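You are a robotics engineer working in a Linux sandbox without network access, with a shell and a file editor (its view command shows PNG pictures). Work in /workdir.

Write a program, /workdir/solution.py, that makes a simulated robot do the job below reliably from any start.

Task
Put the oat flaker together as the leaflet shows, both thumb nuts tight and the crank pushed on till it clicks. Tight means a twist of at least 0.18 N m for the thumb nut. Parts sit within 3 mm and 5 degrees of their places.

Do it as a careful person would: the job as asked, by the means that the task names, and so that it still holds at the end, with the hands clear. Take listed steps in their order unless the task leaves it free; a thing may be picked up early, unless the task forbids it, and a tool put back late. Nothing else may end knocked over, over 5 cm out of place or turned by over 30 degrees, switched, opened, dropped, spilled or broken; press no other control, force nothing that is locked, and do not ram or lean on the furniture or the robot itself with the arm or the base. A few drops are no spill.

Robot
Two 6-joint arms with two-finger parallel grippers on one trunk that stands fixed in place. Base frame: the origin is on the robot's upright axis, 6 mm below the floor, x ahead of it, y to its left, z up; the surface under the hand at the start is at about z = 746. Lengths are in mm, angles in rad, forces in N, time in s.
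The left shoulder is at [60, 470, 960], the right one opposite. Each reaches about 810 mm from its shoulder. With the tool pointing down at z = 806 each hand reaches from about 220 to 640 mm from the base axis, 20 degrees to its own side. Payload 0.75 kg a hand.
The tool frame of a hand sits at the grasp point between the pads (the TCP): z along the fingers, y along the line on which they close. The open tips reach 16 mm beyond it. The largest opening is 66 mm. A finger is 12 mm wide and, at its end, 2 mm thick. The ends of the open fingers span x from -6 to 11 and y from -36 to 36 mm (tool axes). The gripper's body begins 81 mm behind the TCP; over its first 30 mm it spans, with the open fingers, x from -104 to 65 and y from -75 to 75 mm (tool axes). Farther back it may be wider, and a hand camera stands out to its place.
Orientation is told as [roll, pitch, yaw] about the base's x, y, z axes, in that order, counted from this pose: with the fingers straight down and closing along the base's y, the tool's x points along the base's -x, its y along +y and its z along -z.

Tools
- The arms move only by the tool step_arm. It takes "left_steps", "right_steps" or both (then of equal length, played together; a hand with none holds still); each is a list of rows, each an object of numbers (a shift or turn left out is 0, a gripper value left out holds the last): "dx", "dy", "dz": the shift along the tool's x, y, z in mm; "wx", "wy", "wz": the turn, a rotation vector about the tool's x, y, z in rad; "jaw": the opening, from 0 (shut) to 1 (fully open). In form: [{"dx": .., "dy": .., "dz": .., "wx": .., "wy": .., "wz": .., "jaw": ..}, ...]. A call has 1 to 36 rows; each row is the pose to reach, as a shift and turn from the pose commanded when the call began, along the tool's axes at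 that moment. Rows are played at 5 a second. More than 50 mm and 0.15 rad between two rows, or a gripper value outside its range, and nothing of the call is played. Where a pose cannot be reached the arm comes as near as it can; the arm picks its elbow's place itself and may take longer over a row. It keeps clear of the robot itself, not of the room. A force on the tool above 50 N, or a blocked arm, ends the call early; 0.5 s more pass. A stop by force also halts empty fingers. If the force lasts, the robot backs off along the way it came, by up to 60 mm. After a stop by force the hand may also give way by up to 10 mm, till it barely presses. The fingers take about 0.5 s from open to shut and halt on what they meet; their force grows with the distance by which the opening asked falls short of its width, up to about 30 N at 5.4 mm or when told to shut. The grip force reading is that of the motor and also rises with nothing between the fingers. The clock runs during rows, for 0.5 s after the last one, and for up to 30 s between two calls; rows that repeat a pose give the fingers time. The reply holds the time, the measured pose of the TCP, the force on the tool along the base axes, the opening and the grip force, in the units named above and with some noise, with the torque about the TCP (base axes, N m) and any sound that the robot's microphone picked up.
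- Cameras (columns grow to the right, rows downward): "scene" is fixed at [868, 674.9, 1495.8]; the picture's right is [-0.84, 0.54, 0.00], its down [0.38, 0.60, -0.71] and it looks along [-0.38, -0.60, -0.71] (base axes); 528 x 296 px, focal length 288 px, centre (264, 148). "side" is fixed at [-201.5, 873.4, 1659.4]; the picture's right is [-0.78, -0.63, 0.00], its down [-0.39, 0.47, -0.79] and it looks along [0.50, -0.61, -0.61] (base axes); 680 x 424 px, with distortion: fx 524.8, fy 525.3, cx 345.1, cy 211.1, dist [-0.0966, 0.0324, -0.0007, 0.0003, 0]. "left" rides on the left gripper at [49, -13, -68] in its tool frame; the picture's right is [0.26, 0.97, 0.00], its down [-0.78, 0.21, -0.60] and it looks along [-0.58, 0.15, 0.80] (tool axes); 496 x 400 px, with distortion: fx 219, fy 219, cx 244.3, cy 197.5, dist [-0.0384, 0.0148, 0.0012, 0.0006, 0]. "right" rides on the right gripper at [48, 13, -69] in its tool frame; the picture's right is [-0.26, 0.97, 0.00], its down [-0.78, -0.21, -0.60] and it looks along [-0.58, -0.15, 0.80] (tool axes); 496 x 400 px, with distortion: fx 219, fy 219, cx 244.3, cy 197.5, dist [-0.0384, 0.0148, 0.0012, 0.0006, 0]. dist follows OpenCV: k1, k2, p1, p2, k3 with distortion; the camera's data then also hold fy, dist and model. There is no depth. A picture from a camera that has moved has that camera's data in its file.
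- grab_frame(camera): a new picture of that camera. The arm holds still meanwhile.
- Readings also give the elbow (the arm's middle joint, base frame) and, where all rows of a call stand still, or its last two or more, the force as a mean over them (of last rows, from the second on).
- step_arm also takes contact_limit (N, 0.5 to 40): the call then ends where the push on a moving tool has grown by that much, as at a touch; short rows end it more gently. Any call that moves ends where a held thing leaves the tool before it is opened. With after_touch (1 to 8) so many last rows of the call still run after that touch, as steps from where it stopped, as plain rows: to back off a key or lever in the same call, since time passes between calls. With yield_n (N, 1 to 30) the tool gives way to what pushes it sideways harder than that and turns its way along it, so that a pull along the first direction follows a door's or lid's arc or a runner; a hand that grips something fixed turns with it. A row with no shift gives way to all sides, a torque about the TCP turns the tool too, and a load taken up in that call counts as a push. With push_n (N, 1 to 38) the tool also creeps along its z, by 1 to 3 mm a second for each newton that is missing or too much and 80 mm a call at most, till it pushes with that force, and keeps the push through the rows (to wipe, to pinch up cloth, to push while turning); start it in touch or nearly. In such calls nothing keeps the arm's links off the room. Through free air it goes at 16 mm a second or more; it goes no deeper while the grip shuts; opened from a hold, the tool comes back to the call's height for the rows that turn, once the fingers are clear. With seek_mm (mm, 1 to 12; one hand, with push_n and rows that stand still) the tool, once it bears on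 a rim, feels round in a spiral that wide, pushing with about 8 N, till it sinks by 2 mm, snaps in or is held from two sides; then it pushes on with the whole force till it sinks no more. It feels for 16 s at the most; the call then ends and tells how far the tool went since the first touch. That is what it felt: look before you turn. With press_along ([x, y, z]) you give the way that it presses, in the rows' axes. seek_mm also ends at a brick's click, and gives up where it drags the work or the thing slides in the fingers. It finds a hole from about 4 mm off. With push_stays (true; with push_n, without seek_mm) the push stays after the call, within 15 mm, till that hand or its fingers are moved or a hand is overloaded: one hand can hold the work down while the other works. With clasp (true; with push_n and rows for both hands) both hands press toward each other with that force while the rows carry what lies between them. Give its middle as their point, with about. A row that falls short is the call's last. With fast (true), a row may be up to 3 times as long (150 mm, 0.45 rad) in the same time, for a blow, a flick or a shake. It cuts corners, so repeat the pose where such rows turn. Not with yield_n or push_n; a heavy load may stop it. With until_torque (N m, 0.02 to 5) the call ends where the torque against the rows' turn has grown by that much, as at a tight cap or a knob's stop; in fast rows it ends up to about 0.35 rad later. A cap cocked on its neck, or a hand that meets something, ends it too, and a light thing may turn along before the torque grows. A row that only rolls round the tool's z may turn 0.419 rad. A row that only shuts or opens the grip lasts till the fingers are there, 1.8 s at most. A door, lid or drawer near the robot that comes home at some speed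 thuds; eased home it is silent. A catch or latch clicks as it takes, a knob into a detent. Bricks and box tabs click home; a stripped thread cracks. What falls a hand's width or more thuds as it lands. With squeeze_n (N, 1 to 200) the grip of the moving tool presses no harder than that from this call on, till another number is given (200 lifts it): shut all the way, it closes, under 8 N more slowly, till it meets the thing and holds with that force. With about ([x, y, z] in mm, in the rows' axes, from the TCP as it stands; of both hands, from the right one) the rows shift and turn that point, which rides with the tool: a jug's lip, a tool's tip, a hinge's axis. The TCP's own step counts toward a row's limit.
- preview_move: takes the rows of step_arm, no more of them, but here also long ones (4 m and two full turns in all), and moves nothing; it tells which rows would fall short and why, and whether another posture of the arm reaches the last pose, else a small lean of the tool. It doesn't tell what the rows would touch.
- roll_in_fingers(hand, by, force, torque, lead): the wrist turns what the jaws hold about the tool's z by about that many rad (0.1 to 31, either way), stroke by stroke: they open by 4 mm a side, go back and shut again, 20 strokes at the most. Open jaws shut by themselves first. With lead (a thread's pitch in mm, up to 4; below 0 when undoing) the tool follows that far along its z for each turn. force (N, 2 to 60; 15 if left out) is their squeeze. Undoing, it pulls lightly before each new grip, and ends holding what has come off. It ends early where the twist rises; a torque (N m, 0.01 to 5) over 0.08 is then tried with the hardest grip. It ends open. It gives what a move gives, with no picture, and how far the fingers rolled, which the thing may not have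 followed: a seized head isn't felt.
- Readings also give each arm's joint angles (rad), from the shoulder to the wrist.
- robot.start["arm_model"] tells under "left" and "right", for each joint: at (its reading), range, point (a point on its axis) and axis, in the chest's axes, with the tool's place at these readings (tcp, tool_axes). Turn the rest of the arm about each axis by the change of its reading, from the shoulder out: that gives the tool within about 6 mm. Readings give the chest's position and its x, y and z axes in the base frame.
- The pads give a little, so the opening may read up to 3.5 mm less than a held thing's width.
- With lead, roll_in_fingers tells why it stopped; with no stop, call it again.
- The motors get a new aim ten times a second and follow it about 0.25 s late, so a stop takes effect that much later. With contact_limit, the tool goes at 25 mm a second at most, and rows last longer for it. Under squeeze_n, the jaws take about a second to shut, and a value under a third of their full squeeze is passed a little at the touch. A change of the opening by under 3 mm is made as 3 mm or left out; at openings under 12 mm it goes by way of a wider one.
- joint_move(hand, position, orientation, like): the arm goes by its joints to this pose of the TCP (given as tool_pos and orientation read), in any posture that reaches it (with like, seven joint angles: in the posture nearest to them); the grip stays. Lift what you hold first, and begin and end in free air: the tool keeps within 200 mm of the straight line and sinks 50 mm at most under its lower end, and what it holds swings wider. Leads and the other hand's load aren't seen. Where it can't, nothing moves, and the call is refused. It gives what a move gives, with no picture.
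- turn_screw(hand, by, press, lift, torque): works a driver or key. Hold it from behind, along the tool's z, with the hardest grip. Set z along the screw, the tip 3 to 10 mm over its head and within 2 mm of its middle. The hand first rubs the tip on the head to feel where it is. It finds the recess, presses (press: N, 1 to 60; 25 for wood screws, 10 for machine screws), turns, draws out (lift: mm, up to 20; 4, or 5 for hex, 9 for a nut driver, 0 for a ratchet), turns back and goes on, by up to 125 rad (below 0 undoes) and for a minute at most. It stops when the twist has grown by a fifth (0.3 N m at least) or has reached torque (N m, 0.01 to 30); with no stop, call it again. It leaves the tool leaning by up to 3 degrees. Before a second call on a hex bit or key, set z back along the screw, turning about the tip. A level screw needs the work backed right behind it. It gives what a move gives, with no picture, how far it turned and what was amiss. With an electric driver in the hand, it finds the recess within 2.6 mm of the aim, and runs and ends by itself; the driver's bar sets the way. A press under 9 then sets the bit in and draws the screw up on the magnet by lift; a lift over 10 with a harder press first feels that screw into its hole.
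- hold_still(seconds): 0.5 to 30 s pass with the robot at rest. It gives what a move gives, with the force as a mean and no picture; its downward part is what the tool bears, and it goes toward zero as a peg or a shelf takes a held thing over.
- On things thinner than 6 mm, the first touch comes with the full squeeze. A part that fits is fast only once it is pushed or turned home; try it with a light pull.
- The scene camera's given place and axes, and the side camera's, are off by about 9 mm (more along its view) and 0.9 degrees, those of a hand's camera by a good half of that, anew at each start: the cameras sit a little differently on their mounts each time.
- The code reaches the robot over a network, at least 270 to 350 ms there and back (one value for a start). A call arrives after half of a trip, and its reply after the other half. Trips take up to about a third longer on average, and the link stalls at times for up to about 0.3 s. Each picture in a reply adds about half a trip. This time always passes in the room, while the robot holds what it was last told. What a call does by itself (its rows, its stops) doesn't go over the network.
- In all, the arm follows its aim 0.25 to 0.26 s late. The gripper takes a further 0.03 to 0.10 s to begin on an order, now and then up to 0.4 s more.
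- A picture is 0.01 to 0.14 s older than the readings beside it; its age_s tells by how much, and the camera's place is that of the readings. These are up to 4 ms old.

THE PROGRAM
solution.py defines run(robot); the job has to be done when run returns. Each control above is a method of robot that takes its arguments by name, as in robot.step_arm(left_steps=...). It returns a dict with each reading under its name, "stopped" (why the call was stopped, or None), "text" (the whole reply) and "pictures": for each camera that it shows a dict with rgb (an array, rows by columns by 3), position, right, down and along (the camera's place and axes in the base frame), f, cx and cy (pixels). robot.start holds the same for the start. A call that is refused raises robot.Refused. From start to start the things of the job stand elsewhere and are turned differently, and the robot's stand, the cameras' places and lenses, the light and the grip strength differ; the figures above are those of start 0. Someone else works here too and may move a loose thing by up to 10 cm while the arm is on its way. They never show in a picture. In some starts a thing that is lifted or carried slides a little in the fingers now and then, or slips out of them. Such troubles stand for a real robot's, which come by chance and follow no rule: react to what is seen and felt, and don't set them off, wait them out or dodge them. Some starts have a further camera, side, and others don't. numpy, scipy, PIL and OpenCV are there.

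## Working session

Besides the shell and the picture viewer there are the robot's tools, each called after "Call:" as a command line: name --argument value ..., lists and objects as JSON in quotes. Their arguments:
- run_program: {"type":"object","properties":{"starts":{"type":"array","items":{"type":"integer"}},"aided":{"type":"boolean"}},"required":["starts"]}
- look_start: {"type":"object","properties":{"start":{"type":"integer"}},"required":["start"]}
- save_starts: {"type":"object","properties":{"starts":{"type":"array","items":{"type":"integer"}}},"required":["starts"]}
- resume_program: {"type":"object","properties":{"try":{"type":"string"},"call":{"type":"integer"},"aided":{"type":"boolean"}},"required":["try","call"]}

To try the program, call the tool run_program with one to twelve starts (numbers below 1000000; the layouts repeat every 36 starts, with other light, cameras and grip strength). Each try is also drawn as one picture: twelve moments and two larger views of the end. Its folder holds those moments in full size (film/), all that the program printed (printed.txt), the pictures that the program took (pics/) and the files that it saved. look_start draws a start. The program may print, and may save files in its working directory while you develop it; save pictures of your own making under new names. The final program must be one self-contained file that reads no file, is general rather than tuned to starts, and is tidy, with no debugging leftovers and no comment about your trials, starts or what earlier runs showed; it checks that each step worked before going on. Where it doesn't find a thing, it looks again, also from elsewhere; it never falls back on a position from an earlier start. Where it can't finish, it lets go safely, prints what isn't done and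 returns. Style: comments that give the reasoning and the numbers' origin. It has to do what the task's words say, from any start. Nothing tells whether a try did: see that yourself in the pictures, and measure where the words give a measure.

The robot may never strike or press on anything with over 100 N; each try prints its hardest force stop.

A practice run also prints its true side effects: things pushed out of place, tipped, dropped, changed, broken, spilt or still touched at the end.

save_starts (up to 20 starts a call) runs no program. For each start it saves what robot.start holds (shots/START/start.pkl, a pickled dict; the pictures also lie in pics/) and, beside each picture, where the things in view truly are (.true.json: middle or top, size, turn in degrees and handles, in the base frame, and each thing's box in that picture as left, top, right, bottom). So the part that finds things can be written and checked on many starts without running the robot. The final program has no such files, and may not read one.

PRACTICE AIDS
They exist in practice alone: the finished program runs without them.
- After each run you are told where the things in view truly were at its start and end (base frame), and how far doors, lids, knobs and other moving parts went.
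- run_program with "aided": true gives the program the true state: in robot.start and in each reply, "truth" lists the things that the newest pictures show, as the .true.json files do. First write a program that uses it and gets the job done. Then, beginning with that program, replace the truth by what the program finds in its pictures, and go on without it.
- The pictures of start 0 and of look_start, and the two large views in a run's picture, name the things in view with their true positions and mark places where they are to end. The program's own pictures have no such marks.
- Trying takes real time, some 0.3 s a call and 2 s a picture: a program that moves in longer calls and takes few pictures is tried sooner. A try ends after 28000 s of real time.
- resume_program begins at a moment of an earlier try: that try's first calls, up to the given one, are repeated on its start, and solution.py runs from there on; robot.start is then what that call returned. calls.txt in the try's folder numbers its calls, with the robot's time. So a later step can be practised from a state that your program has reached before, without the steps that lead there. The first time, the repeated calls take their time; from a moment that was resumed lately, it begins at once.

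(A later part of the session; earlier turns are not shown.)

```bash
cd /workdir && cat src/m_fit.py src/n_nut.py
```

```text
# ---------------------------------------------------------------- handling the parts

class Guide:
    """The straight way of a held part into its seat.  Heights count from the seat, along that way."""

    # where to try next, when a part bears on a rim: shifts across the way, and a turn about it
    TRIES = [(0, 0, 0), (0, 0, 0), (0, .9, .012), (0, -.9, -.012), (0, 0, 0), (1.2, 0, .02), (-1.2, 0, -.02),
             (0, 1.5, -.01), (0, -1.5, .01), (1.5, 1.5, 0), (-1.5, -1.5, 0), (1.5, -1.5, .03), (-1.5, 1.5, -.03)]

    def __init__(self, fitter, arm, step, seat):
        self.fitter, self.scout, self.arm, self.step, self.body = fitter, fitter.scout, arm, step, arm.load
        self.seat = shifted(inv(self.scout.base.T) @ seat, -step.drop * step.way)
        self.mouth = step.mouth * arm.belief.size

    def tool(self, height, u=0.0, v=0.0, turn=0.0):
        way = self.step.way
        offset = np.r_[height * way + u * X + v * np.cross(way, X), turn * way]
        return self.scout.base.T @ nudge(self.seat, offset) @ inv(self.body.T)

    @property
    def reached(self):
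        return (inv(self.scout.base.T) @ self.arm.belief.where(self.body) - self.seat)[:3, 3] @ self.step.way

    def push(self, height, *offset):
        self.arm.belief.jolt(self.scout.flaker, (1, 1, .1, .001, .001, .01))
        speed = 2 if self.reached - height < 15 else 4
        self.arm.slide(self.tool(height, *offset), speed, free=False, rest=1)

    def enter(self, rim, *observers):
        """Gets the part past a rim.  The arm is soft, so a part that bears on the rim just stays behind its aim."""
        depth = min(10, rim - self.step.drop + 2)
        for attempt, offset in enumerate(self.TRIES):
            if not any(offset):
                self.arm.approach(self.tool(rim + 6), 3)
                self.fitter.check_load(self.arm, *observers)
            self.arm.approach(self.tool(rim + 3, *offset), 1, across=self.step.way)
            self.push(rim - depth, *offset)
            LOG('ENTRY', self.step.name, attempt, 'depth %.1f of %.1f' % (rim - self.reached, depth))
            if self.reached < rim - .45 * depth:
                return
        raise Trouble(f"the {self.step.name} doesn't find its way in")


class Fitter:
    """Takes parts up, sets them down and fits them."""

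    def __init__(self, scout):
        self.scout, self.belief, self.room, self.arms = scout, scout.belief, scout.room, scout.arms

    def opening_for(self, arm, tool, body, width, spares):
        """The opening that leaves most room on both faces of the fingers, on their way to or from `tool`."""
        way = [withdrawn(tool, back) for back in (0, 10, 25)]
        gaps = [min(spare / 2, self.room.clearance(arm.hand, way, min(66, width + spare), but=[body], alone=True).min())
                for spare in spares]
        return min(66, width + spares[np.argmax(gaps)])

    def take(self, leg):
        arm, body, scout = self.arms[leg.hand], leg.body, self.scout
        wanted = inv(body.T) @ leg.tool
        self.arms[OTHER[leg.hand]].park()
        arm.opening = self.opening_for(arm, leg.tool, body, leg.width, (7, 10, 14, 18, 24, 30))
        arm.travel(withdrawn(leg.tool, 55))
        for back in (22, 0):
            scout.review(arm, scout.glance(arm))
            if scout.lost_at is not None:
                raise Trouble("things are not where they were")
            arm.approach(withdrawn(body.T @ wanted, back), 2 + back / 10)
        arm.grip(0)
        if not -4.5 < arm.width - leg.width < 6:
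            missed = arm.width
            self.let_go(arm, body)
            raise Trouble(f"the fingers closed to {missed:.0f} mm on the {body.kind}")
        # the fingers square the part up to themselves, but leave it as it was within their plane
        offset = gap(inv(body.T @ wanted) @ arm.tool, np.eye(4)) * [1, 0, 1, 0, 1, 0]
        body.T, body.hand, body.fitted = inv(leg.grip @ nudge(np.eye(4), offset)), arm.hand, False
        self.belief.open(body, (1, .8, 1, .03, .04, .04))
        arm.slide(shifted(arm.tool, LIFT * Z), 7, free=False)
        self.check_load(arm)
        return arm

    def check_load(self, arm, *observers):
        """Measures how the part sits in the fingers, in which it may have slid."""
        body, seen = arm.load, []
        self.belief.loosen(body, (1, .2, 1, .01, .03, .01))
        for viewer in (arm,) + observers:
            pic = self.scout.glance(viewer)
            seen.append(self.scout.refresh(viewer, pic, body)
                        or viewer is arm and self.scout.refresh(viewer, pic, body, (4, 4, 4, .15, .15, .15)))
        if not any(seen):
            raise Trouble(f"the {body.kind} is not to be seen in the fingers")

    def let_go(self, arm, body):
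        arm.grip(self.opening_for(arm, arm.tool, body, arm.width + 2, (4, 7, 10, 14)))
        if body.hand:
            self.belief.hand_over(body, None, (1, 1, 2, .03, .03, .03))
        arm.slide(withdrawn(arm.tool, 55), 6, free=False)

    def set_down(self, arm, spot=None):
        """Stands the part that is held on the spot or, if the grip doesn't allow that, on any free one."""
        body, planner = arm.load, Planner(self.scout, arm.load)
        T = planner.best_pose([] if spot is None else [planner.stop_at(spot)])
        T = planner.best_pose(planner.spots()) if T is None else T
        if T is None:
            raise NoWay(f"there is no place to set the {body.kind} down")
        self.arms[OTHER[arm.hand]].park()
        arm.travel(shifted(T, 35 * Z) @ inv(body.T))
        self.check_load(arm)
        arm.approach(shifted(T, 5 * Z) @ inv(body.T), 2)
        arm.slide(shifted(T, -2 * Z) @ inv(body.T), 3, free=False)
        self.let_go(arm, body)
        self.scout.review(arm, self.scout.glance(arm))

    def insert(self, arm, step, seat):
        """Lines the part up over its guide with both cameras, and takes it down to its seat."""
        guide, other = Guide(self, arm, step, seat), self.arms[OTHER[arm.hand]]
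        other.park()
        arm.travel(guide.tool(guide.mouth + 12))
        self.scout.watch(other, arm.load)
        guide.enter(guide.mouth, other)
        other.park()
        if step.kind == "side":
            guide.push(GROOVE + 6)
            guide.enter(GROOVE)
        if guide.mouth > 8 and step.kind not in ("side", "nut"):
            guide.push(step.drop - 2 * (not step.drop))
        LOG('SEAT', step.name, 'height %.1f' % guide.reached)
        self.let_go(arm, arm.load)

    def verify(self, arm, step, body):
        pic = self.scout.glance(arm)
        seen = self.scout.refresh(arm, pic, body) or self.scout.refresh(arm, pic, body, (3, 3, 5, .05, .05, .05))
        offsets = [gap(body.T, T) for T in turned(step.place(self.scout), *SYMMETRY[step.kind])]
        offset = min(offsets, key=lambda d: np.linalg.norm(d[3:]))
        LOG('VERIFY', step.name, seen, offset[:3], offset[3:] / DEG)
        body.fitted = step.done = True


# ---------------------------------------------------------------- the thumb nuts

class Spanner:
    """Runs a nut down its rod and tightens it, in strokes about the rod.

    Mostly the rod is too far off for an upright hand, so the hand leans and swings round it.
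    The pads slip on the nut at about twice the twist asked for, so they can't strip the thread.
    """

    PITCH = 1.0
    TIGHT = .18 + .05  # N m: what is asked, and the scatter of the wrist's friction

    def __init__(self, fitter, step, body):
        self.fitter, self.scout, self.belief, self.step, self.body = fitter, fitter.scout, fitter.belief, step, body
        sweeps = [(self.sweep(arm, tilt), tilt, arm) for arm in fitter.arms.values() for tilt in np.arange(0, 61, 7.5) * DEG]
        self.axes, self.tilt, self.arm = max(sweeps, key=lambda s: len(s[0]) * (1 - s[1] / 3))
        if len(self.axes) < 4:
            raise NoWay(f"no hand can turn the {step.name}")
        self.width, self.friction = 25 * self.belief.size, []

    def tools(self, axes, sink=0.0):
        head = np.r_[self.step.place(self.scout)[:2, 3], self.body.T[2, 3] + 12 * self.belief.size - sink]
        return np.array([pose(head - R @ PAD, R) for R in axes])

    def sweep(self, arm, tilt):
        """The tool's axes, 10 degrees apart, along the longest clockwise stroke with that lean."""
        heading = arm.heading(self.body.T[:3, 3])
        axes = np.array([leaning(heading - a * DEG, tilt) for a in range(-140, 141, 10)])
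        tools, middle = self.tools(axes), len(axes) // 2
        fine = (strain(arm.hand, tools) < 2.2) & np.isfinite(strain(arm.hand, withdrawn(tools[middle], 55)))
        if fine.any():
            fine[fine] = arm.room.clearance(arm.hand, tools[fine], 40, but=[self.body, self.scout.base], alone=True) > 1
        first, last = middle - np.argmin(np.r_[fine[middle::-1], 0]), middle + np.argmin(np.r_[fine[middle:], 0])
        return axes[first + 1:last]

    def swing(self, axes, opening, sink=0.0):
        """Sets the fingers and swings the hand; gives the torque on it about the rod, as the last joint feels it."""
        arm = self.arm
        path = arm.path_through(self.tools(axes, sink))
        if path is None:
            raise NoWay(f"the {arm.hand} arm can't swing round the {self.step.name}")
        wait, arm.opening = 2 * (opening != arm.opening), opening
        reply = arm.follow(path, 20, free=bool(opening), rest=1, wait=wait)
        if not opening and abs(arm.width - self.width) > 4:
            raise Trouble(f"the fingers have lost the {self.step.name}")
        return -(reply[arm.hand + "_moment"] @ arm.tool[:3, 2]) / math.cos(self.tilt)

    def stroke(self, pieces, sink):
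        """Turns the nut in so many pieces and swings back; gives the twist after each."""
        cuts = np.linspace(0, len(self.axes) - 1, pieces + 1).round().astype(int)
        felt = [self.swing(self.axes[a:b + 1], 0, sink) for a, b in zip(cuts, cuts[1:])]
        sunk = min(self.PITCH * (len(self.axes) - 1) / 36, max(self.height, 0))
        self.body.T = shifted(self.body.T, -sunk * Z)
        self.belief.loosen(self.body, (.2, .2, .5, .01, .01, .01))
        self.friction.append(-self.swing(self.axes[::-1], self.width + 12))
        LOG('STROKE', np.array(felt) - np.mean(self.friction), 'friction', self.friction[-1], 'height', self.height)
        return np.array(felt) - np.mean(self.friction)

    @property
    def height(self):
        return self.body.T[2, 3] - self.step.place(self.scout)[2, 3]

    def line_up(self):
        self.scout.refresh(self.arm, self.scout.glance(self.arm), self.body)
        self.arm.approach(self.tools(self.axes)[0], 2)

    def run(self):
        """Gives the twist at which the pads slip on the nut, or 0 if it never stops turning."""
        arm, half = self.arm, self.axes[:len(self.axes) // 2 + 1]
        self.fitter.arms[OTHER[arm.hand]].park()
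        arm.opening = self.width + 12
        arm.travel(withdrawn(self.tools(half)[-1], 30))
        self.scout.refresh(arm, self.scout.glance(arm), self.body)
        arm.slide(self.tools(half)[-1], 6)
        self.friction.append(-self.swing(half[::-1], arm.opening))
        twist, slips = 0.0, 0
        # the thread takes six turns
        for count in range(math.ceil(10 * 36 / (len(self.axes) - 1))):
            if count % 5 == 0:
                self.line_up()
            if slips or self.stroke(1, 2 if self.height > 3 else .5)[0] > .11:
                felt = np.sort(self.stroke(min(6, len(self.axes) - 1), 0))
                slips = slips + 1 if np.median(felt) > .1 else 0
                twist = max(twist, felt[-2]) * bool(slips)
                if twist > self.TIGHT or slips == 3:
                    break
        self.swing(half, arm.opening)
        arm.slide(withdrawn(arm.tool, 55), 6)
        return twist
```

```bash
cd /workdir && cat src/l_steps.py src/z_run.py dev/x5.py dev/hooks.py
```

```text
# ---------------------------------------------------------------- the leaflet

GROOVE, RECESS, BLOCK_Z = 6.5, 5.0, 80.0
AXLE_Z, CLAMP_Z = BLOCK_Z + SEAT_FLOOR + SHAFT, BLOCK_Z + BLOCK_HIGH
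PLATE_Z = CLAMP_Z + CLAMP_HIGH
NUT_Z = PLATE_Z + PLATE_HIGH
HOPPER_Z = NUT_Z - 15


class Step:
    """A part's seat on the base.  It comes in against `way`, and meets its guide `mouth` before the seat.

    `drop` is how far before the seat it may be let go, where the fingers have no room to go on.
    """

    def __init__(self, kind, seat, mouth, drop=0.0, way=Z):
        self.kind, self.seat, self.mouth, self.drop, self.way = kind, np.array(seat, float), mouth, drop, way
        self.name = kind if KIT[kind][1] == 1 else ("left " if seat[1] > 0 else "right ") + kind
        self.body, self.done = None, False

    def place(self, scout):
        return scout.base.T @ pose(self.seat * scout.belief.size)

    def ends(self, scout):
        """The poses in which the part may be let go, and its straight way out from there."""
        way = scout.base.T[:3, :3] @ self.way
        symmetry = (Y, 0) if self.kind == "crank" else SYMMETRY[self.kind]
        return turned(shifted(self.place(scout), way * self.drop), *symmetry), way * (self.mouth * scout.belief.size + 12)


def leaflet():
    def pair(kind, z, drop=0.0):
        return [Step(kind, (0, y, z), ROD_TOP - z, drop) for y in (ROD_Y, -ROD_Y)]

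    # The two rollers are one step; with the rear one in first, the hand can lean away from it.
    return ([Step("cup", (0, 0, -RECESS), RECESS)] + pair("side", -GROOVE) + pair("block", BLOCK_Z)
            + [Step("short roller", (SEAT_X, 0, AXLE_Z), 10, 2), Step("long roller", (-SEAT_X, 0, AXLE_Z), 10, 2)]
            + pair("clamp", CLAMP_Z, 3) + [Step("plate", (0, 0, PLATE_Z), ROD_TOP - PLATE_Z)] + pair("nut", NUT_Z)
            + [Step("hopper", (0, 0, HOPPER_Z), 15), Step("lid", (0, 0, HOPPER_Z + 79), 7),
               Step("crank", (-SEAT_X, -73, AXLE_Z), 18.4, 7, -Y), Step("brush", SOCKET, 21.7)])


# ---------------------------------------------------------------- the job

class Job:
    def __init__(self, robot):
        self.belief = Belief()
        self.room = Room(self.belief)
        self.arms = {hand: Arm(robot, self.belief, self.room, hand) for hand in HANDS}
        self.scout = Scout(self.belief, self.room, self.arms)
        self.fitter, self.steps = Fitter(self.scout), leaflet()
        self.arms["left"].note(robot.start)

    def prepare(self):
        for hand, arm in self.arms.items():
            arm.jump(joints_for(hand, PARKED[hand]))
        self.scout.find_base()
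        for hand in ("right", "left"):
            self.arms[OTHER[hand]].park()
            self.scout.calibrate(self.arms[hand])
            self.scout.survey(hand, [kind for kind in KIT if KIT[kind][0] == hand])

    def attempt(self, step):
        """Takes a part of the step's kind one leg on: to its seat, or to a spot from which it can be taken better."""
        scout, fitter = self.scout, self.fitter
        if scout.lost_at is not None or not any(body.kind == step.kind for body in scout.loose):
            scout.find_again()
        legs = [Planner(scout, body).first_leg(step) for body in scout.loose if body.kind == step.kind]
        if not any(legs):
            raise NoWay(f"no grip takes a {step.kind} to its place" if legs else f"no {step.kind} is to be seen")
        leg = min(filter(None, legs), key=lambda leg: leg.cost)
        arm = fitter.take(leg)
        planner = Planner(scout, leg.body)
        seat = planner.best_pose([planner.seat(step)] * (leg.spot is None))
        if seat is None:
            fitter.set_down(arm, leg.spot)
        else:
            fitter.insert(arm, step, seat)
            if step.kind == "nut":
                spanner = Spanner(fitter, step, leg.body)
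                LOG('TWIST', spanner.run(), spanner.arm.hand, spanner.tilt / DEG, len(spanner.axes))
                arm = spanner.arm
            fitter.verify(arm, step, leg.body)

    def work(self):
        for step in self.steps:
            for _ in range(5):
                if not step.done:
                    try:
                        self.attempt(step)
                    except Trouble as trouble:
                        LOG('TROUBLE', trouble)
                        if self.scout.lost_at is None:
                            raise


def run(robot):
    job = Job(robot)
    job.prepare()
    job.work()
RESUME='/workdir/runs/018_start7/cp/0501.pkl'
def TR(*names): return [(t['name'],t['centre'],t.get('yaw'),t.get('tilt')) for t in _S.get('truth') or [] if t['name'] in names]
SOFT=1/np.array([60,265,227,78,150,10.4])
def press(arm,T,force):
    q=joints_for(arm.hand,T); aim=arm.aims_for([q])[0][0]+SOFT*(force@jacobian(arm.hand,q)[:3])/1000
    return arm.send([(arm.aim+aim)/2,aim,aim])
def fine(arm):
    h=arm.hand; B=arm.belief
    def show(tag):
        r=_S['last']; p=np.array(r[h+'_tool_pos']); LOG('FINE',tag,'aim',(arm.aim-a0)*1e3,'q',(B.q[h]-q0)*1e3,'pos',p-p0,'fk',tool_at(h,B.q[h])[:3,3]-p)
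    a0=arm.aim.copy(); q0=B.q[h].copy(); p0=np.array(_S['last'][h+'_tool_pos'])
    for i in range(4): arm.send([arm.aim]); show('same')
    for j,steps in ((0,(2,2,2,2,2,2,-4,-4,-2,-2)),(1,(-4,-4,-4,-4,-2,-2,-2,-2)),(2,(-4,-4,-4,-4,-2,-2,-2,-2))):
        for s in steps: arm.send([arm.aim+np.eye(6)[j]*s/1e3]); show('j%d'%j)
def resumed(job):
    arm=job.arms['right']; scout,fitter,B=job.scout,job.fitter,job.belief
    for b in scout.of_kind('nut'): b.fitted=True
    arm.grip(50); arm.slide(shifted(arm.tool,30*Z),6); arm.slide(withdrawn(arm.tool,40),8); arm.opening=66
    B.jolt(scout.flaker,(10,10,.1,.001,.001,.1))
    for turn in (0,.5):
        arm.view(scout.on_base((0,0,60)),260,turn,25*DEG); scout.glance(arm)
    step=leaflet()[14]; _S['kind']='none'
    g0=grips_for; PINCHES['crank']=[((0,-7,0),Z,21.6,0)]
    _NS['grips_for']=lambda kind,size:[g for g in g0(kind,size) if g[0][1,0]<0 and g[0][1,2]>.2]
    body=scout.of_kind('crank')[0]; G,w,_=min(grips_for('crank',B.size),key=lambda g:(body.T@g[0])[2,2]); leg=Leg(0,body,'right',body.T@G,G,w,None)
    arm=fitter.take(leg); planner=Planner(scout,body); step.drop=0; seat=step.place(scout)@pose(R=rot(-183*DEG*Y)); LOG(seat@G)
    guide=Guide(fitter,arm,step,seat); other=job.arms['left']; roller=scout.of_kind('long roller')[0]
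    other.park(); arm.travel(guide.tool(guide.mouth+20))
    # brace
    axis=scout.base.T[:3,1]; point=scout.on_base((-SEAT_X,ROD_Y+9,72))
    Rs=[leaning(yaw_of(scout.base.T)-(90-a)*DEG,t*DEG) for a in (0,15,30,45) for t in (45,55,65,75)]
    tools=np.array([pose(point-R@[3.2,0,16.3],R) for R in Rs]); c=strain('left',tools)-2*(tools[:,:3,2]@-axis); LOG(c)
    brace=tools[np.argmin(c)]
    other.opening=0; other.travel(shifted(brace,20*axis)); scout.glance(other); other.approach(shifted(brace,3*axis),2)
    B.loosen(roller,(.5,2,.5,.01,.01,.01))
    for a in range(4):
        arm.approach(guide.tool(guide.mouth+7),2); fitter.check_load(arm); scout.refresh(arm,arm.look(),roller)
        off=(inv(scout.base.T)@roller.T)[:3,3]-np.array([-SEAT_X,0,AXLE_Z])*B.size; LOG('roller',off,TR('crank','long roller','top plate'))
        rim=guide.mouth-off[1]
        arm.approach(guide.tool(rim+3),1,across=step.way)
        guide.push(rim-3); LOG('pushed',guide.mouth-guide.reached); arm.look(); LOG(TR('crank','long roller','top plate'))
        poses=[guide.tool(rim-1-i/5,-2.5+i/10,2.2*math.sin(i*1.05)) for i in range(34)]+[guide.tool(rim-10)]*2
        arm.send(arm.aims_for(arm.path_through(poses))[0]); LOG('zigzag',guide.mouth-guide.reached); arm.look(); LOG(TR('crank','long roller','top plate'))
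        guide.push(guide.mouth-13); LOG('pushed',guide.mouth-guide.reached)
        if guide.mouth-guide.reached>8: break
        B.loosen(roller,(.1,3,.1,.001,.001,.001))
    else: return
    other.slide(shifted(brace,-1*axis),2,free=False); brace=other.tool
    R0=arm.tool[:3,:3]; _check('braced')
    for n in (1,2,2,3,3,4,5,6,7,8,9,10,11,12,13,14,15,16):
        press(other,brace,-n*axis)
        rep=press(arm,pose(arm.tool[:3,3]+1.5*axis,R0),n*axis)
        LOG('PRESS',n,'depth %.1f'%(guide.mouth-guide.reached),rep['right_ft_force'],rep['left_ft_force'],gap(other.tool,brace)[:3],arm.tool[:3,3],rotvec(arm.tool[:3,:3]@R0.T)/DEG)
        arm.look(); LOG(TR('crank','long roller','top plate'))
        if 'click' in rep['text']: fitter.check_load(arm); LOG('seen',guide.mouth-guide.reached); break
    T=arm.tool
    for m in (n*.66,n*.33,0):
        press(arm,T,m*axis); press(other,brace,-m*axis)
    other.slide(shifted(brace,20*axis),6); arm.look(); LOG(TR('crank','long roller','top plate')); other.look()
    for d in (3,6,9):
        arm.slide(shifted(T,-d*axis),2,free=False); arm.look(); LOG('PULL',d,TR('crank','long roller','top plate'))
    arm.slide(shifted(T,-3*axis),2,free=False)
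    arm.grip(34); arm.look(); LOG(TR('crank','long roller','top plate'))
    arm.robot.hold_still(seconds=2); arm.look(); LOG(TR('crank','long roller','top plate'))
    arm.slide(withdrawn(arm.tool,55),6); arm.look(); LOG(TR('crank','long roller','top plate'))
# ======== development hooks (not part of the final program)
import pickle as _pk, time as _tm, traceback as _tb, sys as _sys, io as _io, os as _os
np.set_printoptions(precision=2,suppress=True,linewidth=200)
_NS=globals(); _S=dict(n=0,pics=0,t=0,job=None,log=None,shots=[],cpu=_tm.process_time())
def LOG(*a):
    if _S['log'] is None: _S['log']=open('log.txt','w')
    _S['log'].write('%4d %6.1f '%(_S['n'],_S['t'])+' '.join(('%.2f'%x if isinstance(x,float) else str(x)) for x in a)+'\n'); _S['log'].flush()
class _P(_pk.Pickler):
    def persistent_id(s,o):
        if isinstance(o,type) and _NS.get(o.__name__) is o: return ('c',o.__name__)
        if isinstance(o,Shape):
            for k,v in SHAPES.items():
                if v is o: return ('s',k)
        if isinstance(o,_Spy) or type(o).__name__ in('Robot','Fake'): return ('r',0)
class _U(_pk.Unpickler):
    def persistent_load(s,p): return _NS[p[1]] if p[0]=='c' else SHAPES[p[1]] if p[0]=='s' else _S.get('robot')
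def _dumps(o): f=_io.BytesIO(); _P(f).dump(o); return f.getvalue()
def _loads(b): return _U(_io.BytesIO(b)).load()
class _Spy:
    def __init__(s,r): s._r=r; s.start=r.start; s.Refused=r.Refused
    def __getattr__(s,name):
        def call(**k):
            try: r=getattr(s._r,name)(**k)
            except s.Refused as e: LOG('REFUSED',name,e); raise
            finally: _S['n']+=1
            _S['t']=r.get('time_s',_S['t']); _S['last']=r if name!='grab_frame' else _S.get('last')
            if name=='grab_frame': _S['raw']=r['pictures'][k['camera']]; _S['truth']=r.get('truth')
            odd=[l for l in r.get('text','').split('\n') if l and not l.startswith(('time_s','left_','right_','chest','stops so far','left joints allow','right joints allow'))]
            if odd and name!='grab_frame': LOG('TEXT',name,' | '.join(odd))
            return r
        return call
def _wrap(cls,name,before=None,after=None):
    f=getattr(cls,name)
    def g(*a,**k):
        if before: before(*a,**k)
        r=f(*a,**k)
        if after: after(r,*a,**k)
        return r
    setattr(cls,name,g)
def _looked(pic,arm):
    pic.n=_S['pics']; _S['pics']+=1; LOG('PIC',pic.n,arm.hand)
    for t in _S.get('truth') or []:
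        if _S.get('kind') and t['name'].endswith(_S['kind']): LOG('  TRUTH',t['name'],t['centre'],'yaw',t.get('yaw'),'tilt',t.get('tilt'),t.get('foot_top_z'))
    _os.makedirs('shots',exist_ok=True); _pk.dump(dict(raw=_S['raw'],hand=arm.hand,job=_dumps(_S['job']),n=_S['n']),open('shots/%03d.pkl'%pic.n,'wb'))
_wrap(Arm,'look',after=_looked)
def _matched(m,B,h,pic,body,*a,**k):
    if m.share>0 and (body.hand or m.seen>.3):
        C=B.camera(h); d=gap(C@m.T,B.where(body))
        LOG('  match',body.kind+('*' if body.hand else ''),'share %.2f len %d seen %.2f sur %.1f'%(m.share,m.length,m.seen,m.surprise),d[:3],d[3:]/DEG)
_wrap(Belief,'match',after=_matched)
_wrap(Sighting,'__init__',after=lambda r,s,kind,T,spread,views,*a: len(views)>1 and s.merit>.4 and LOG('  sighting',kind,'%.2f w%.1f p%.2f'%(s.merit,s.weight,s.paint),np.round(s.T[:3,3])))
_wrap(Scout,'forget',before=lambda s,b: LOG('FORGET',b.kind))
_wrap(Fitter,'take',before=lambda s,l: LOG('TAKE',l.body.kind,l.hand,'cost %.1f tilt %.0f w %.1f'%(l.cost,math.acos(-l.tool[2,2])/DEG,l.width),'spot',None if l.spot is None else np.round(l.spot[:3,3])))
_wrap(Fitter,'check_load',after=lambda r,s,arm,*o: LOG('  load',gap(arm.load.T,np.eye(4))[:3],'doubt',s.belief.doubt(arm.load)*[1,1,1,57,57,57]))
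_wrap(Arm,'grip',after=lambda r,arm,*a,**k: LOG('  grip',arm.hand,'%.1f -> %.1f'%(arm.opening,arm.width)))
_wrap(Job,'attempt',before=lambda job,step: _check('attempt '+step.name))
_wrap(Job,'attempt',before=lambda job,step: _S.update(kind=step.kind))
def _followed(r,arm,path,speed,*a,**k):
    d=gap(arm.tool,tool_at(arm.hand,path[-1])); LOG('  move',arm.hand,'v%d'%np.max(speed),'to',np.round(arm.tool[:3,3],1),'err',np.round(d[:3],1),np.round(d[3:]/DEG,1),'w %.1f'%arm.width,'F',_S['last'][arm.hand+'_ft_force'])
    if arm.sure: open('joints.txt','a').write(repr((arm.hand,arm.aim.tolist(),arm.belief.q[arm.hand].tolist(),list(_S['last'][arm.hand+'_ft_force'])+list(_S['last'][arm.hand+'_moment']),arm.load and arm.load.kind))+'\n')
_wrap(Arm,'follow',after=_followed)
def _report(job):
    B=job.belief; LOG('size',B.size)
    for h in HANDS: LOG(h,'zero',B['zero',h]*1e3,'give',B['give',h]*1e3,'seat',B['seat',h]*[1,1,1,1e3,1e3,1e3],'learnt',np.round(job.arms[h].learnt.ravel()*1e3))
    for b in B.bodies: T=B.where(b); LOG('BODY',b.kind,np.round(carry(T,b.shape.middle*B.size),1),'yaw %.0f tilt %.1f'%(yaw_of(T)/DEG,math.acos(min(1,T[2,2]))/DEG),'fitted' if b.fitted else '')
def _check(name): _os.makedirs('cp',exist_ok=True); _pk.dump(dict(job=_dumps(_S['job']),n=_S['n']),open('cp/%04d.pkl'%_S['n'],'wb')); LOG('CHECKPOINT',name,'cpu %.0f'%(_tm.process_time()-_S['cpu']))
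_wrap(Job,'__init__',before=lambda job,robot: _S.update(job=job))
_wrap(Job,'prepare',after=lambda r,job: (_report(job),_check('prepared')))
_run=run
def run(robot):
    _S['robot']=spy=_Spy(robot)
    try:
        if 'RESUME' in _NS:
            cp=_pk.load(open(RESUME,'rb')); _S['n']=cp['n']; _S['job']=job=_loads(cp['job']); _S['last']=robot.start; resumed(job)
        else: _run(spy)
    except Exception: LOG(_tb.format_exc()); print(_tb.format_exc()[-700:])
    finally:
        if _S['job']: _report(_S['job']); _check('end')
def _nearest(arm,q):
    R=arm.room; B=arm.belief; T=tool_at(arm.hand,q)[None]; o=max(arm.width,arm.opening); out=[]
    for b,th in zip([b.kind for b in B.bodies if not b.hand]+['furniture','deck'],R.things()):
        out.append((R.beside(T,o,[th],30)[0],'hand-'+b))
        if arm.load: out.append((apart(arm.load.shape,T@arm.load.T,B.size,*th,30)[0],'load-'+b))
    return '%.1f %s (all %.1f) at %s'%(*min(out),arm.gaps([q])[0],np.round(T[0,:3,3]))
_route=Arm.route
def _route2(arm,T):
    seen=[]; g=arm.gaps
    def gaps(path,cap=20): r=g(path,cap); seen.append((path,r)); return r
    arm.gaps=gaps
    try: return _route(arm,T)
    except NoWay:
        del arm.gaps
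        for path,r in seen: LOG('   NOROUTE',len(path),_nearest(arm,path[int(np.argmin(r))]) if np.isfinite(path).all() else 'nan')
        LOG('   NOROUTE q',arm.joints,joints_for(arm.hand,T)); raise
    finally: arm.__dict__.pop('gaps',None)
Arm.route=_route2
_slide=Arm.slide
def _slide2(arm,T,*a,**k):
    try: return _slide(arm,T,*a,**k)
    except NoWay: LOG('   NOLINE',arm.joints,joints_for(arm.hand,T),gap(T,arm.tool)); raise
Arm.slide=_slide2
```

```bash
cd /workdir && cat src/j_scout.py src/k_plan.py
```

```text
# ---------------------------------------------------------------- seeing the work

# On which side of the base each kind of part is laid out, and how many there are.
KIT = {"side": ("left", 2), "plate": ("left", 1), "cup": ("left", 1), "clamp": ("left", 2), "block": ("left", 2),
       "nut": ("left", 2), "brush": ("left", 1), "lid": ("right", 1), "hopper": ("right", 1),
       "long roller": ("right", 1), "short roller": ("right", 1), "crank": ("right", 1)}


class Scout:
    """Finds the base, the trays and the parts, and keeps the belief about them fresh."""

    def __init__(self, belief, room, arms):
        self.belief, self.room, self.arms = belief, room, arms
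        self.base, self.lost_at, self.seated = None, None, dict.fromkeys(HANDS, 0)

    def of_kind(self, *kinds):
        return [body for body in self.belief.bodies if body.kind in kinds]

    @property
    def trays(self):
        return self.of_kind("left tray", "right tray")

    @property
    def flaker(self):
        return [self.base] + [body for body in self.belief.bodies if body.fitted]

    @property
    def loose(self):
        return [body for body in self.of_kind(*KIT) if not body.fitted and not body.hand]

    def lacks(self, kind):
        return len(self.of_kind(kind)) < KIT[kind][1]

    def on_base(self, point):
        return carry(self.base.T, np.multiply(point, self.belief.size))

    def floor_under(self, points):
        """The height of the tray's floor or the table under each point."""
        height = np.full(len(points), self.on_base(-BASE_HIGH * Z)[2])
        for tray in self.trays:
            inside = (np.abs(carry(inv(tray.T), points)[:, :2]) < TRAY * self.belief.size).all(1)
            height[inside] += TRAY_FLOOR * self.belief.size
        return height

    def check_seat(self, arm, pic):
        """The open fingers in the picture tell how the camera sits on the hand."""
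        belief, hand = self.belief, arm.hand
        if self.seated[hand] < 3 and arm.width > 65.5:
            M, H = belief.sight(hand, arm.tool, belief.tool_rows(hand), sized=False)
            match = Match(pic, open_fingers(), M, 1.0, H @ belief.P @ H.T + belief.FLOOR / 4, tries=8)
            if match.share > .6 and match.surprise < 5:
                belief.accept(match, M, H, 1.0)
                self.seated[hand] += 1

    def refresh(self, arm, pic, body, extra=None):
        """Takes in a body if the picture shows it about where it is expected.

        Gives True if so, False if it is plainly not there, and None if the picture can't tell.
        """
        match, usual = self.belief.match(arm.hand, pic, body, extra), LOOKS[body.kind][2]
        if match.share > .7 * usual and match.length > 45 and match.seen > .2 and match.surprise < 5:
            if extra is not None:
                self.belief.loosen(body, extra)
            self.belief.take(arm.hand, body, match)
            return True
        return False if match.seen > .6 and match.length > 60 and match.all_round < .5 * usual else None

    def glance(self, arm):
        """A picture, with the camera's place checked against the base and the sides on it."""
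        pic = arm.look()
        self.check_seat(arm, pic)
        for body in self.flaker:
            if body.kind in ("base", "side", "plate"):
                self.refresh(arm, pic, body)
        return pic

    def review(self, arm, pic):
        """Checks the loose things near the camera, and forgets those that are gone."""
        eye = self.belief.camera(arm.hand)[:3, 3]
        for body in sorted(self.trays + self.loose, key=lambda b: -b.shape.radius):
            if np.linalg.norm(body.T[:3, 3] - eye) < 300 + body.shape.radius:
                if self.refresh(arm, pic, body) is False and not self.refresh(arm, pic, body, (5, 5, 1, .03, .03, .15)):
                    self.forget(body)

    def forget(self, body):
        self.lost_at = self.belief.where(body)[:3, 3]
        self.belief.bodies.remove(body)

    def find_base(self):
        arm, belief = self.arms["right"], self.belief
        for x, y in ((380, -80), (420, -10), (330, -190), (300, -60), (450, -150)):
            arm.travel(pose((x, y, 1070), leaning(.3, 20 * DEG)))
            pic = arm.look()
            self.check_seat(arm, pic)
            view = View(belief, "right", pic)
            # the table is at about 746, give or take the robot's stand and the uncorrected arm
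            rough = view.guesses("base", np.eye(4), spots_about(pose((490, -60, 760)), (200, 240), 8),
                                 np.arange(-24, 25, 6) * DEG, view.unexplained())
            P = np.diag(np.square((12, 12, 20, .05, .05, .06)))
            matches = [view.match(SHAPES["base"], T, P) for T in distinct(SHAPES["base"], rough, 6)]
            for match in sorted(matches, key=lambda m: -m.share):
                if match.share > .5 and match.seen > .6 and view.paint("base", match) > .6:
                    T = view.camera @ match.T
                    self.base = belief.add(Body("base", level(T[:3, 3], yaw_of(T))), (40, 40, 30, .0005, .0005, .15))
                    belief.take("right", self.base, match)
                    self.room.frame = self.base.T
                    return
        raise Trouble("the base is not to be seen")

    def calibrate(self, arm):
        """Views of the base from several sides tell the joints' zero errors apart from the base's place."""
        inward, good, self.room.unseen = -SIDE[arm.hand], 0, 170
        for turn, tilt, roll in ((0, 25, 0), (.7, 5, 0), (-.8, 35, 0), (-.2, 55, 1.3), (.3, 45, -1), (-.4, 15, .5),
                                 (0, 40, 0), (.5, 25, 0)):
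            arm.view(self.on_base((0, 0, 40)), 215, turn * inward, tilt * DEG, roll * inward)
            pic = arm.look()
            self.check_seat(arm, pic)
            match = self.belief.match(arm.hand, pic, self.base, tries=4 if good > 1 else 12)
            if match.share > .52 and match.seen > .5:
                self.belief.take(arm.hand, self.base, match)
                self.room.frame = self.base.T
                good += 1
            if good >= 5:
                return
        if good < 3:
            raise Trouble(f"the {arm.hand} camera can't make out the base")

    def green_oblong(self, views, side):
        """The tray's pose on that side of the base that covers most green and least bare table, and how much."""
        step, half = 5, 90
        centre = self.room.frame @ pose((60, side * 500, -BASE_HIGH))
        spots = spots_about(centre, (step * half,) * 2, step) + TRAY_FLOOR * Z
        votes, voters = np.zeros(len(spots)), np.full(len(spots), 1e-3)
        for view in views:
            points = carry(view.back, spots)
            shown = view.shows(points, view.robot)
            votes += shown * view.lookup(view.colour["green"] - .7 * view.colour["pale"], points)
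            voters += shown
        plan, best = (votes / voters).reshape(2 * half + 1, -1).astype(np.float32), (-np.inf, None)
        box = tuple(round(length * self.belief.size / step) for length in 2 * TRAY[::-1])
        for degrees in range(-88, 90, 2):
            askew = cv2.warpAffine(plan, cv2.getRotationMatrix2D((half, half), -degrees, 1), plan.shape)
            _, most, _, (v, u) = cv2.minMaxLoc(cv2.blur(askew, box, borderType=cv2.BORDER_CONSTANT))
            if most > best[0]:
                best = most, centre @ level(0 * Z, degrees * DEG) @ pose(step * np.array([u - half, v - half, 0]))
        return best

    def seek_tray(self, views, hand):
        """Takes in that side's tray if the views bear it out; gives where it most likely is."""
        kind = hand + " tray"
        if self.of_kind(kind):
            return self.of_kind(kind)[0].T
        cover, T = self.green_oblong(views, SIDE[hand])
        sighting = Sighting(kind, T, (6, 6, 1.5, .004, .004, .03), views)
        if cover > .3 and sighting.merit > .55:
            self.belief.add(Body(kind, sighting.T), (2, 2, 1, .003, .003, .008))
        return T if cover > .15 else self.room.frame @ pose((-30, SIDE[hand] * 320, -BASE_HIGH))

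    def seek(self, views, kind, fallen):
        """Finds as many parts of a kind as are missing, on the table and the trays; gives the doubtful ones."""
        # small parts may stand aslant on a tray's rim
        shape, lean = SHAPES[kind], .2 if kind in ("nut", "cup") else .1 if fallen else .05
        spread, hunches = (4, 4, 3, lean, lean, .15), []
        for view in views[::-1]:
            if not self.lacks(kind):
                break
            if (kind, fallen) not in view.leads:
                under = level(view.camera[:3, 3] + 100 * view.camera[:3, 2])
                spots = spots_about(under, (340, 340), 4 if shape.radius < 40 else 6)
                # the cradles hold the rollers 4 mm above the floor
                spots[:, 2] = self.floor_under(spots) + 4 * ("roller" in kind)
                spots = spots[carry(inv(self.room.frame), spots)[:, 0] > -240]
                free = view.unexplained()
                rough = [guess for rest, yaws in rests(kind, self.belief.size, fallen)
                         for guess in view.guesses(kind, rest, spots, yaws, free)]
                view.leads[kind, fallen] = [T for T in distinct(shape, rough, 8 if fallen else 5)
                                            if Sighting(kind, T, spread, [view]).merit > .3]
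            order = sorted(views, key=lambda other: other is not view)
            sightings = [Sighting(kind, T, spread, order) for T in view.leads[kind, fallen]]
            for best in sorted(sightings, key=lambda s: -s.merit):
                if best.merit > .4 and self.lacks(kind) and self.room.free(shape, best.T, self.trays) > -3:
                    if best.merit > .72:
                        self.belief.add(Body(kind, best.T), (3, 3, 2, .05, .05, .05))
                    else:
                        hunches.append(best)
        return hunches

    def outlook(self, arm, point, distance, turn, tilt):
        """A view of the point from above all that is not yet found, in a list; none if there is no way."""
        self.room.unseen = 50 + max([SHAPES[kind].high[2] for kind in filter(self.lacks, KIT)], default=0)
        try:
            arm.view(point, distance, yaw_of(self.room.frame) - arm.heading(point) + SIDE[arm.hand] * turn, tilt * DEG)
        except NoWay:
            return []
        finally:
            self.room.unseen = 0
        pic = self.glance(arm)
        self.review(arm, pic)
        return [View(self.belief, arm.hand, pic)]

    def survey(self, hand, kinds, near=None):
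        """Looks about a point, or that side's tray, till no part of these kinds is missing; says if none is."""
        arm, views, inspected = self.arms[hand], [], []
        self.arms[OTHER[hand]].park()
        outlooks = [(-100, -70, -.3, 0), (-100, 100, .2, 0), (80, 100, .4, 10), (80, -70, -.4, 10), (-10, 10, .9, 25),
                    (-10, 10, -.8, 25), (-170, 10, 0, -10), (170, 10, 0, 15), (-20, -170, -.6, 5), (-20, 200, .6, 5)]
        if near is not None:
            outlooks = [(0, 0, -.4, 5), (0, 0, .6, 15)] + outlooks
        for i, (ahead, out, turn, tilt) in enumerate(outlooks):
            tray = self.seek_tray(views if i >= 4 else [], hand)
            point = (tray[:3, 3] if near is None else near) + self.room.frame[:3, :3] @ [ahead, SIDE[hand] * out, 0]
            views = views[-5:] + self.outlook(arm, point, 300, turn, tilt)
            if i >= 3:
                self.seek_tray(views, hand)
            if i < 1 or i < 6 and not self.of_kind(hand + " tray"):
                continue
            fallen = near is not None or i >= 7
            hunches = [hunch for kind in kinds for hunch in self.seek(views, kind, fallen)]
            for hunch in sorted(hunches, key=lambda h: -h.merit):
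                point = hunch.T[:3, 3]
                if (self.lacks(hunch.kind) and self.room.free(SHAPES[hunch.kind], hunch.T, self.trays) > -3
                        and len(inspected) < i + 2 and all(np.linalg.norm(point - p) > 25 for p in inspected)):
                    inspected.append(point)
                    close = self.outlook(arm, point, 190, -.5, 5) + self.outlook(arm, point, 190, .5, 15)
                    for kind in kinds:
                        self.seek(close, kind, fallen)
            if not any(map(self.lacks, kinds)):
                return True
        return False

    def find_again(self):
        """Seeks what is missing: first where something was lost, then about the trays and the base."""
        places = [(KIT[kind][0], None) for kind in filter(self.lacks, KIT)][:1]
        if self.lost_at is not None and len(self.trays) == 2:
            places.insert(0, ("left" if self.lost_at[1] > 0 else "right", np.r_[self.lost_at[:2], self.room.table]))
        places += [(hand, self.on_base(-BASE_HIGH * Z)) for hand in HANDS] + [(hand, None) for hand in HANDS]
        for hand, near in places:
            if any(map(self.lacks, KIT)):
                self.survey(hand, list(filter(self.lacks, KIT)), near)
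        self.lost_at = None

    def watch(self, arm, body):
        """Takes an idle arm's camera to where it best sees a part on the flaker, from its own side or the front."""
        T, size, camera = self.belief.where(body), self.belief.size, self.belief.camera(arm.hand)
        covers = [(shape, inv(camera @ U), scale) for shape, U, scale, _ in self.belief.covers(arm.hand, [body])]
        # what matters is the end of the part that goes in first
        points = body.shape.filling[np.argsort(np.linalg.norm(body.shape.filling, axis=1))[:40]]
        points = carry(T, points * size)

        def toll(place):
            hidden = [shape.hides(carry(back, place[:3, 3]) / scale, carry(back, points) / scale)
                      for shape, back, scale in covers]
            return 5 * np.any(hidden, 0).mean()

        turn = yaw_of(self.base.T) - SIDE[arm.hand] * 65 * DEG - arm.heading(T[:3, 3])
        with contextlib.suppress(NoWay):
            arm.view(.8 * T[:3, 3] + .2 * self.base.T[:3, 3], 170 + body.shape.radius, turn, 45 * DEG, toll=toll)


# ---------------------------------------------------------------- choosing a grip

PAD = np.array([3.2, 0, 11])  # the middle of what grips, in the tool frame: the fingers touch near their tips
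LIFT = 45  # clears the pegs and holders on the trays
# Where a part may be pinched: the point between the pads, the line on which they close, the
# width there, and what it costs beside the best place.
PINCHES = {
    "side": [((0, 0, 76), Y, 18, 0)], "nut": [((0, 0, 12), X, 25, 0), ((0, 0, 15), X, 25, 2)],
    "block": [((0, 0, 11), Y, 18, 0), ((0, 0, 15), Y, 18, 1), ((29, 0, 14), Y, 18, 4)],
    "clamp": [((0, 0, 10), Y, 18, 0), ((0, 0, 13), Y, 18, 1.5), ((24, 0, 11), Y, 18, 4)],
    "plate": [((0, y, 8.5), X, 53.8, y / 70) for y in (0, 30, 55)] + [((21.9, 0, 8.5), X, 10.8, 2.5)],
    "cup": [((0, 0, 44), X, 55, 0), ((26, 0, 44), X, 3, .8)], "brush": [((0, 0, 66), X, 15, 0)],
    "long roller": [((0, -1, 0), X, 34, 0)], "short roller": [((0, 0, 0), X, 34, 0)],
    "hopper": [((46.6, 0, 76), X, 3, 0)], "lid": [((0, 0, 31), X, 24, 0)],
    "crank": [((0, -9, 0), Z, 21.6, 0), ((0, -6.5, 0), Z, 21.6, .7)],
}


def grips_for(kind, size):
    """All ways of holding a kind of part: the tool's pose in the part's frame, the width and the cost."""
    found, part = [], (SHAPES[kind], np.eye(4), size)
    for point, axis, width, cost in PINCHES[kind]:
        first = Y if kind == "crank" else -Z
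        # the wall of a hollow can only be reached from above its rim
        wall = width < 12
        leans = np.arange(-45, 46, 7.5) if wall else np.arange(-180, 180, 7.5)
        for lean, sign in itertools.product(leans * DEG, (1, -1)):
            z = rot(lean * axis) @ first
            R = np.c_[np.cross(sign * axis, z), sign * axis, z]
            G = pose(np.multiply(point, size) - R @ PAD, R)
            shapes = Room.hand_shapes(width * size + 6)[2 * wall:]
            if all(apart(shape, (G @ T)[None], 1, *part, 5)[0] > margin + .5 for shape, T, margin in shapes):
                found.append((G, width * size, cost))
    return found


def withdrawn(tools, distance):
    """Tool poses drawn back and up, in the plane between the fingers."""
    y, z = tools[..., :3, 1], tools[..., :3, 2]
    back = tools.copy()
    back[..., :3, 3] += distance * unit(Z - y[..., 2:] * y - z)
    return back


class Stop:
    """A place where a part is taken up or set down, with the cost of each grip there for each hand.

    `poses` are the part's equivalent poses, `lift` is its straight way out and `spare` how much
    wider than the part the fingers open.  Room is checked only for grips that a plan would use.
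    """

    def __init__(self, planner, poses, lift, spare, tolls=0.0):
        self.planner, self.poses, self.lift, self.spare = planner, poses, lift, spare
        self.tools = poses[None] @ planner.grips[:, None]
        down = -self.tools[..., 2, 2]
        fit = down > .25
        self.costs = np.full((2,) + down.shape, np.inf)
        self.checked = np.zeros(self.costs.shape, bool)
        for cost, hand in zip(self.costs, HANDS):
            # upright is steadiest
            cost[fit] = strain(hand, self.way(self.tools[fit]), planner.slack).max(0) + 1.5 * (1 - down[fit])
            cost += planner.tolls[:, None] / 2 + tolls

    def way(self, tools):
        lifts = [np.pad(t * self.lift[:, None], ((0, 1), (3, 0))) for t in (0, .5, 1)]
        return np.array([tools + lift for lift in lifts] + [withdrawn(tools, 25), withdrawn(tools, 55)])

    def check(self, side, grip):
        """Adds the cost of tight room to that grip's best poses; says if there was any left to check."""
        costs, checked, planner = self.costs[side, grip], self.checked[side, grip], self.planner
        if checked[costs.argmin()] or costs.min() == np.inf:
            return False
        some = [i for i in np.argsort(costs) if np.isfinite(costs[i]) and not checked[i]][:6]
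        tools = self.way(self.tools[grip, some]).reshape(-1, 4, 4)
        opening = min(66, planner.widths[grip] + self.spare)
        any_gap = planner.room.clearance(HANDS[side], tools, opening, but=[planner.body], cap=3, alone=True)
        loose_gap = planner.room.beside(tools, opening, planner.neighbours, 12)
        any_gap, loose_gap = (g.reshape(-1, len(some)).min(0) for g in (any_gap, loose_gap))
        tight = .25 * (3 - any_gap) ** 1.5 + 2.5 * (1 - loose_gap / 12) ** 2
        costs[some] += np.where(any_gap > -.5 - 2 * planner.slack, tight, np.inf)
        checked[some] = True
        return True


class Planner:
    """Finds the hand and grip that take a part to its seat, if need be by way of spots on the table.

    For a part that is held there is only the grip it has, and the limits are taken less strictly.
    """

    REGRIP = 3.0  # the cost of setting a part down and taking it anew

    def __init__(self, scout, body):
        self.scout, self.room, self.body, self.size = scout, scout.room, body, scout.belief.size
        self.slack = bool(body.hand)
        grips = [(inv(body.T), scout.belief.jaws[body.hand], 0)] if body.hand else grips_for(body.kind, self.size)
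        self.grips, self.widths, self.tolls = (np.array(column) for column in zip(*grips))
        self.neighbours = [(b.shape, b.T, self.size) for b in scout.loose if b is not body]

    def stop_at(self, T, skews=(0,)):
        poses = np.array([turned(nudge(T, np.r_[0, 0, 0, a * DEG * Z]), *SYMMETRY[self.body.kind]) for a in skews])
        return Stop(self, poses.reshape(-1, 4, 4), LIFT * Z, 10, np.repeat(np.abs(skews) / 8, poses.shape[1]))

    def seat(self, step):
        return Stop(self, *step.ends(self.scout), 4)

    def spots(self):
        """Free places on the table before the base, where both arms reach, and on the trays."""
        body, scout, found = self.body, self.scout, []
        ways = [way for way in rests(body.kind, self.size, True) if np.abs(way[0][2, :3]).max() > .99]
        fallen = np.abs(scout.belief.where(body)[2, :3] - ways[0][0][2, :3]).max() > .75
        points = carry(self.room.frame, [(-140, y, 0) for y in (0, 50, -50, 100, -100)]
                       + [(x, y, 0) for x in (-120, -40, 40) for y in (240, -240)])
        points[:, 2] = scout.floor_under(points)
        for point, (rest, yaws) in itertools.product(points, ways if fallen else ways[:1]):
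            for yaw in np.arange(0, yaws[-1] + .01, 30 * DEG):
                T = level(point, yaw) @ rest
                if self.room.free(body.shape, T, [body] + scout.trays) > 12 and self.room.free(body.shape, T, [body]) > 1:
                    found.append(self.stop_at(T))
        return found

    @classmethod
    def cheapest(cls, start, spots, goal):
        """The cost and the legs (from, to, hand's number, grip) of the best way, as far as costs are known."""
        holding, ways = start.costs.min(2), []
        there = np.array([spot.costs.min(2) for spot in spots])
        came, best = [], (np.inf, [])
        for _ in range(4 if spots else 1):
            total = holding + goal.costs.min(2)
            if total.min() < best[0]:
                grip, to, legs = np.unravel_index(total.argmin(), total.shape), goal, []
                for taken_at, put_with in zip(came[::-1], ways[::-1]):
                    legs.insert(0, (spots[taken_at[grip]], to, *grip))
                    to, grip = legs[0][0], np.unravel_index(put_with[taken_at[grip]], total.shape)
                best = total.min(), [(start, to, *grip)] + legs
            if spots:
                put = (holding + there).reshape(len(spots), -1)
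                taken = there + put.min(1)[:, None, None] + cls.REGRIP
                ways.append(put.argmin(1))
                came.append(taken.argmin(0))
                holding = taken.min(0)
        return best

    def first_leg(self, step):
        """The first move on the cheapest way of a part that lies in the room."""
        # closing fingers turn a light bar square to themselves
        skews = (0, 8, -8, 16, -16, 24, -24) if self.body.kind in ("block", "clamp") else (0,)
        start, goal, spots = self.stop_at(self.body.T, skews), self.seat(step), []
        while True:
            cost, legs = self.cheapest(start, spots, goal)
            if any(stop.check(side, grip) for *ends, side, grip in legs for stop in ends):
                continue
            if cost > self.REGRIP + .5 and not spots and (spots := self.spots()):
                continue
            if not legs:
                return None
            _, to, side, grip = legs[0]
            return Leg(cost, self.body, HANDS[side], start.tools[grip, start.costs[side, grip].argmin()],
                       self.grips[grip], self.widths[grip], None if to is goal else to.poses[0])

    def best_pose(self, stops):
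        """The easiest pose at any of these stops for the part that is held; None if there is none."""
        side = HANDS.index(self.body.hand)
        while stops:
            stop = min(stops, key=lambda s: s.costs[side, 0].min())
            if not stop.check(side, 0):
                costs = stop.costs[side, 0]
                return stop.poses[costs.argmin()] if costs.min() < np.inf else None
        return None


# `tool` is where the hand takes the part, `grip` how it then holds it, and `spot` None if it goes to its seat.
Leg = collections.namedtuple("Leg", "cost body hand tool grip width spot")
```

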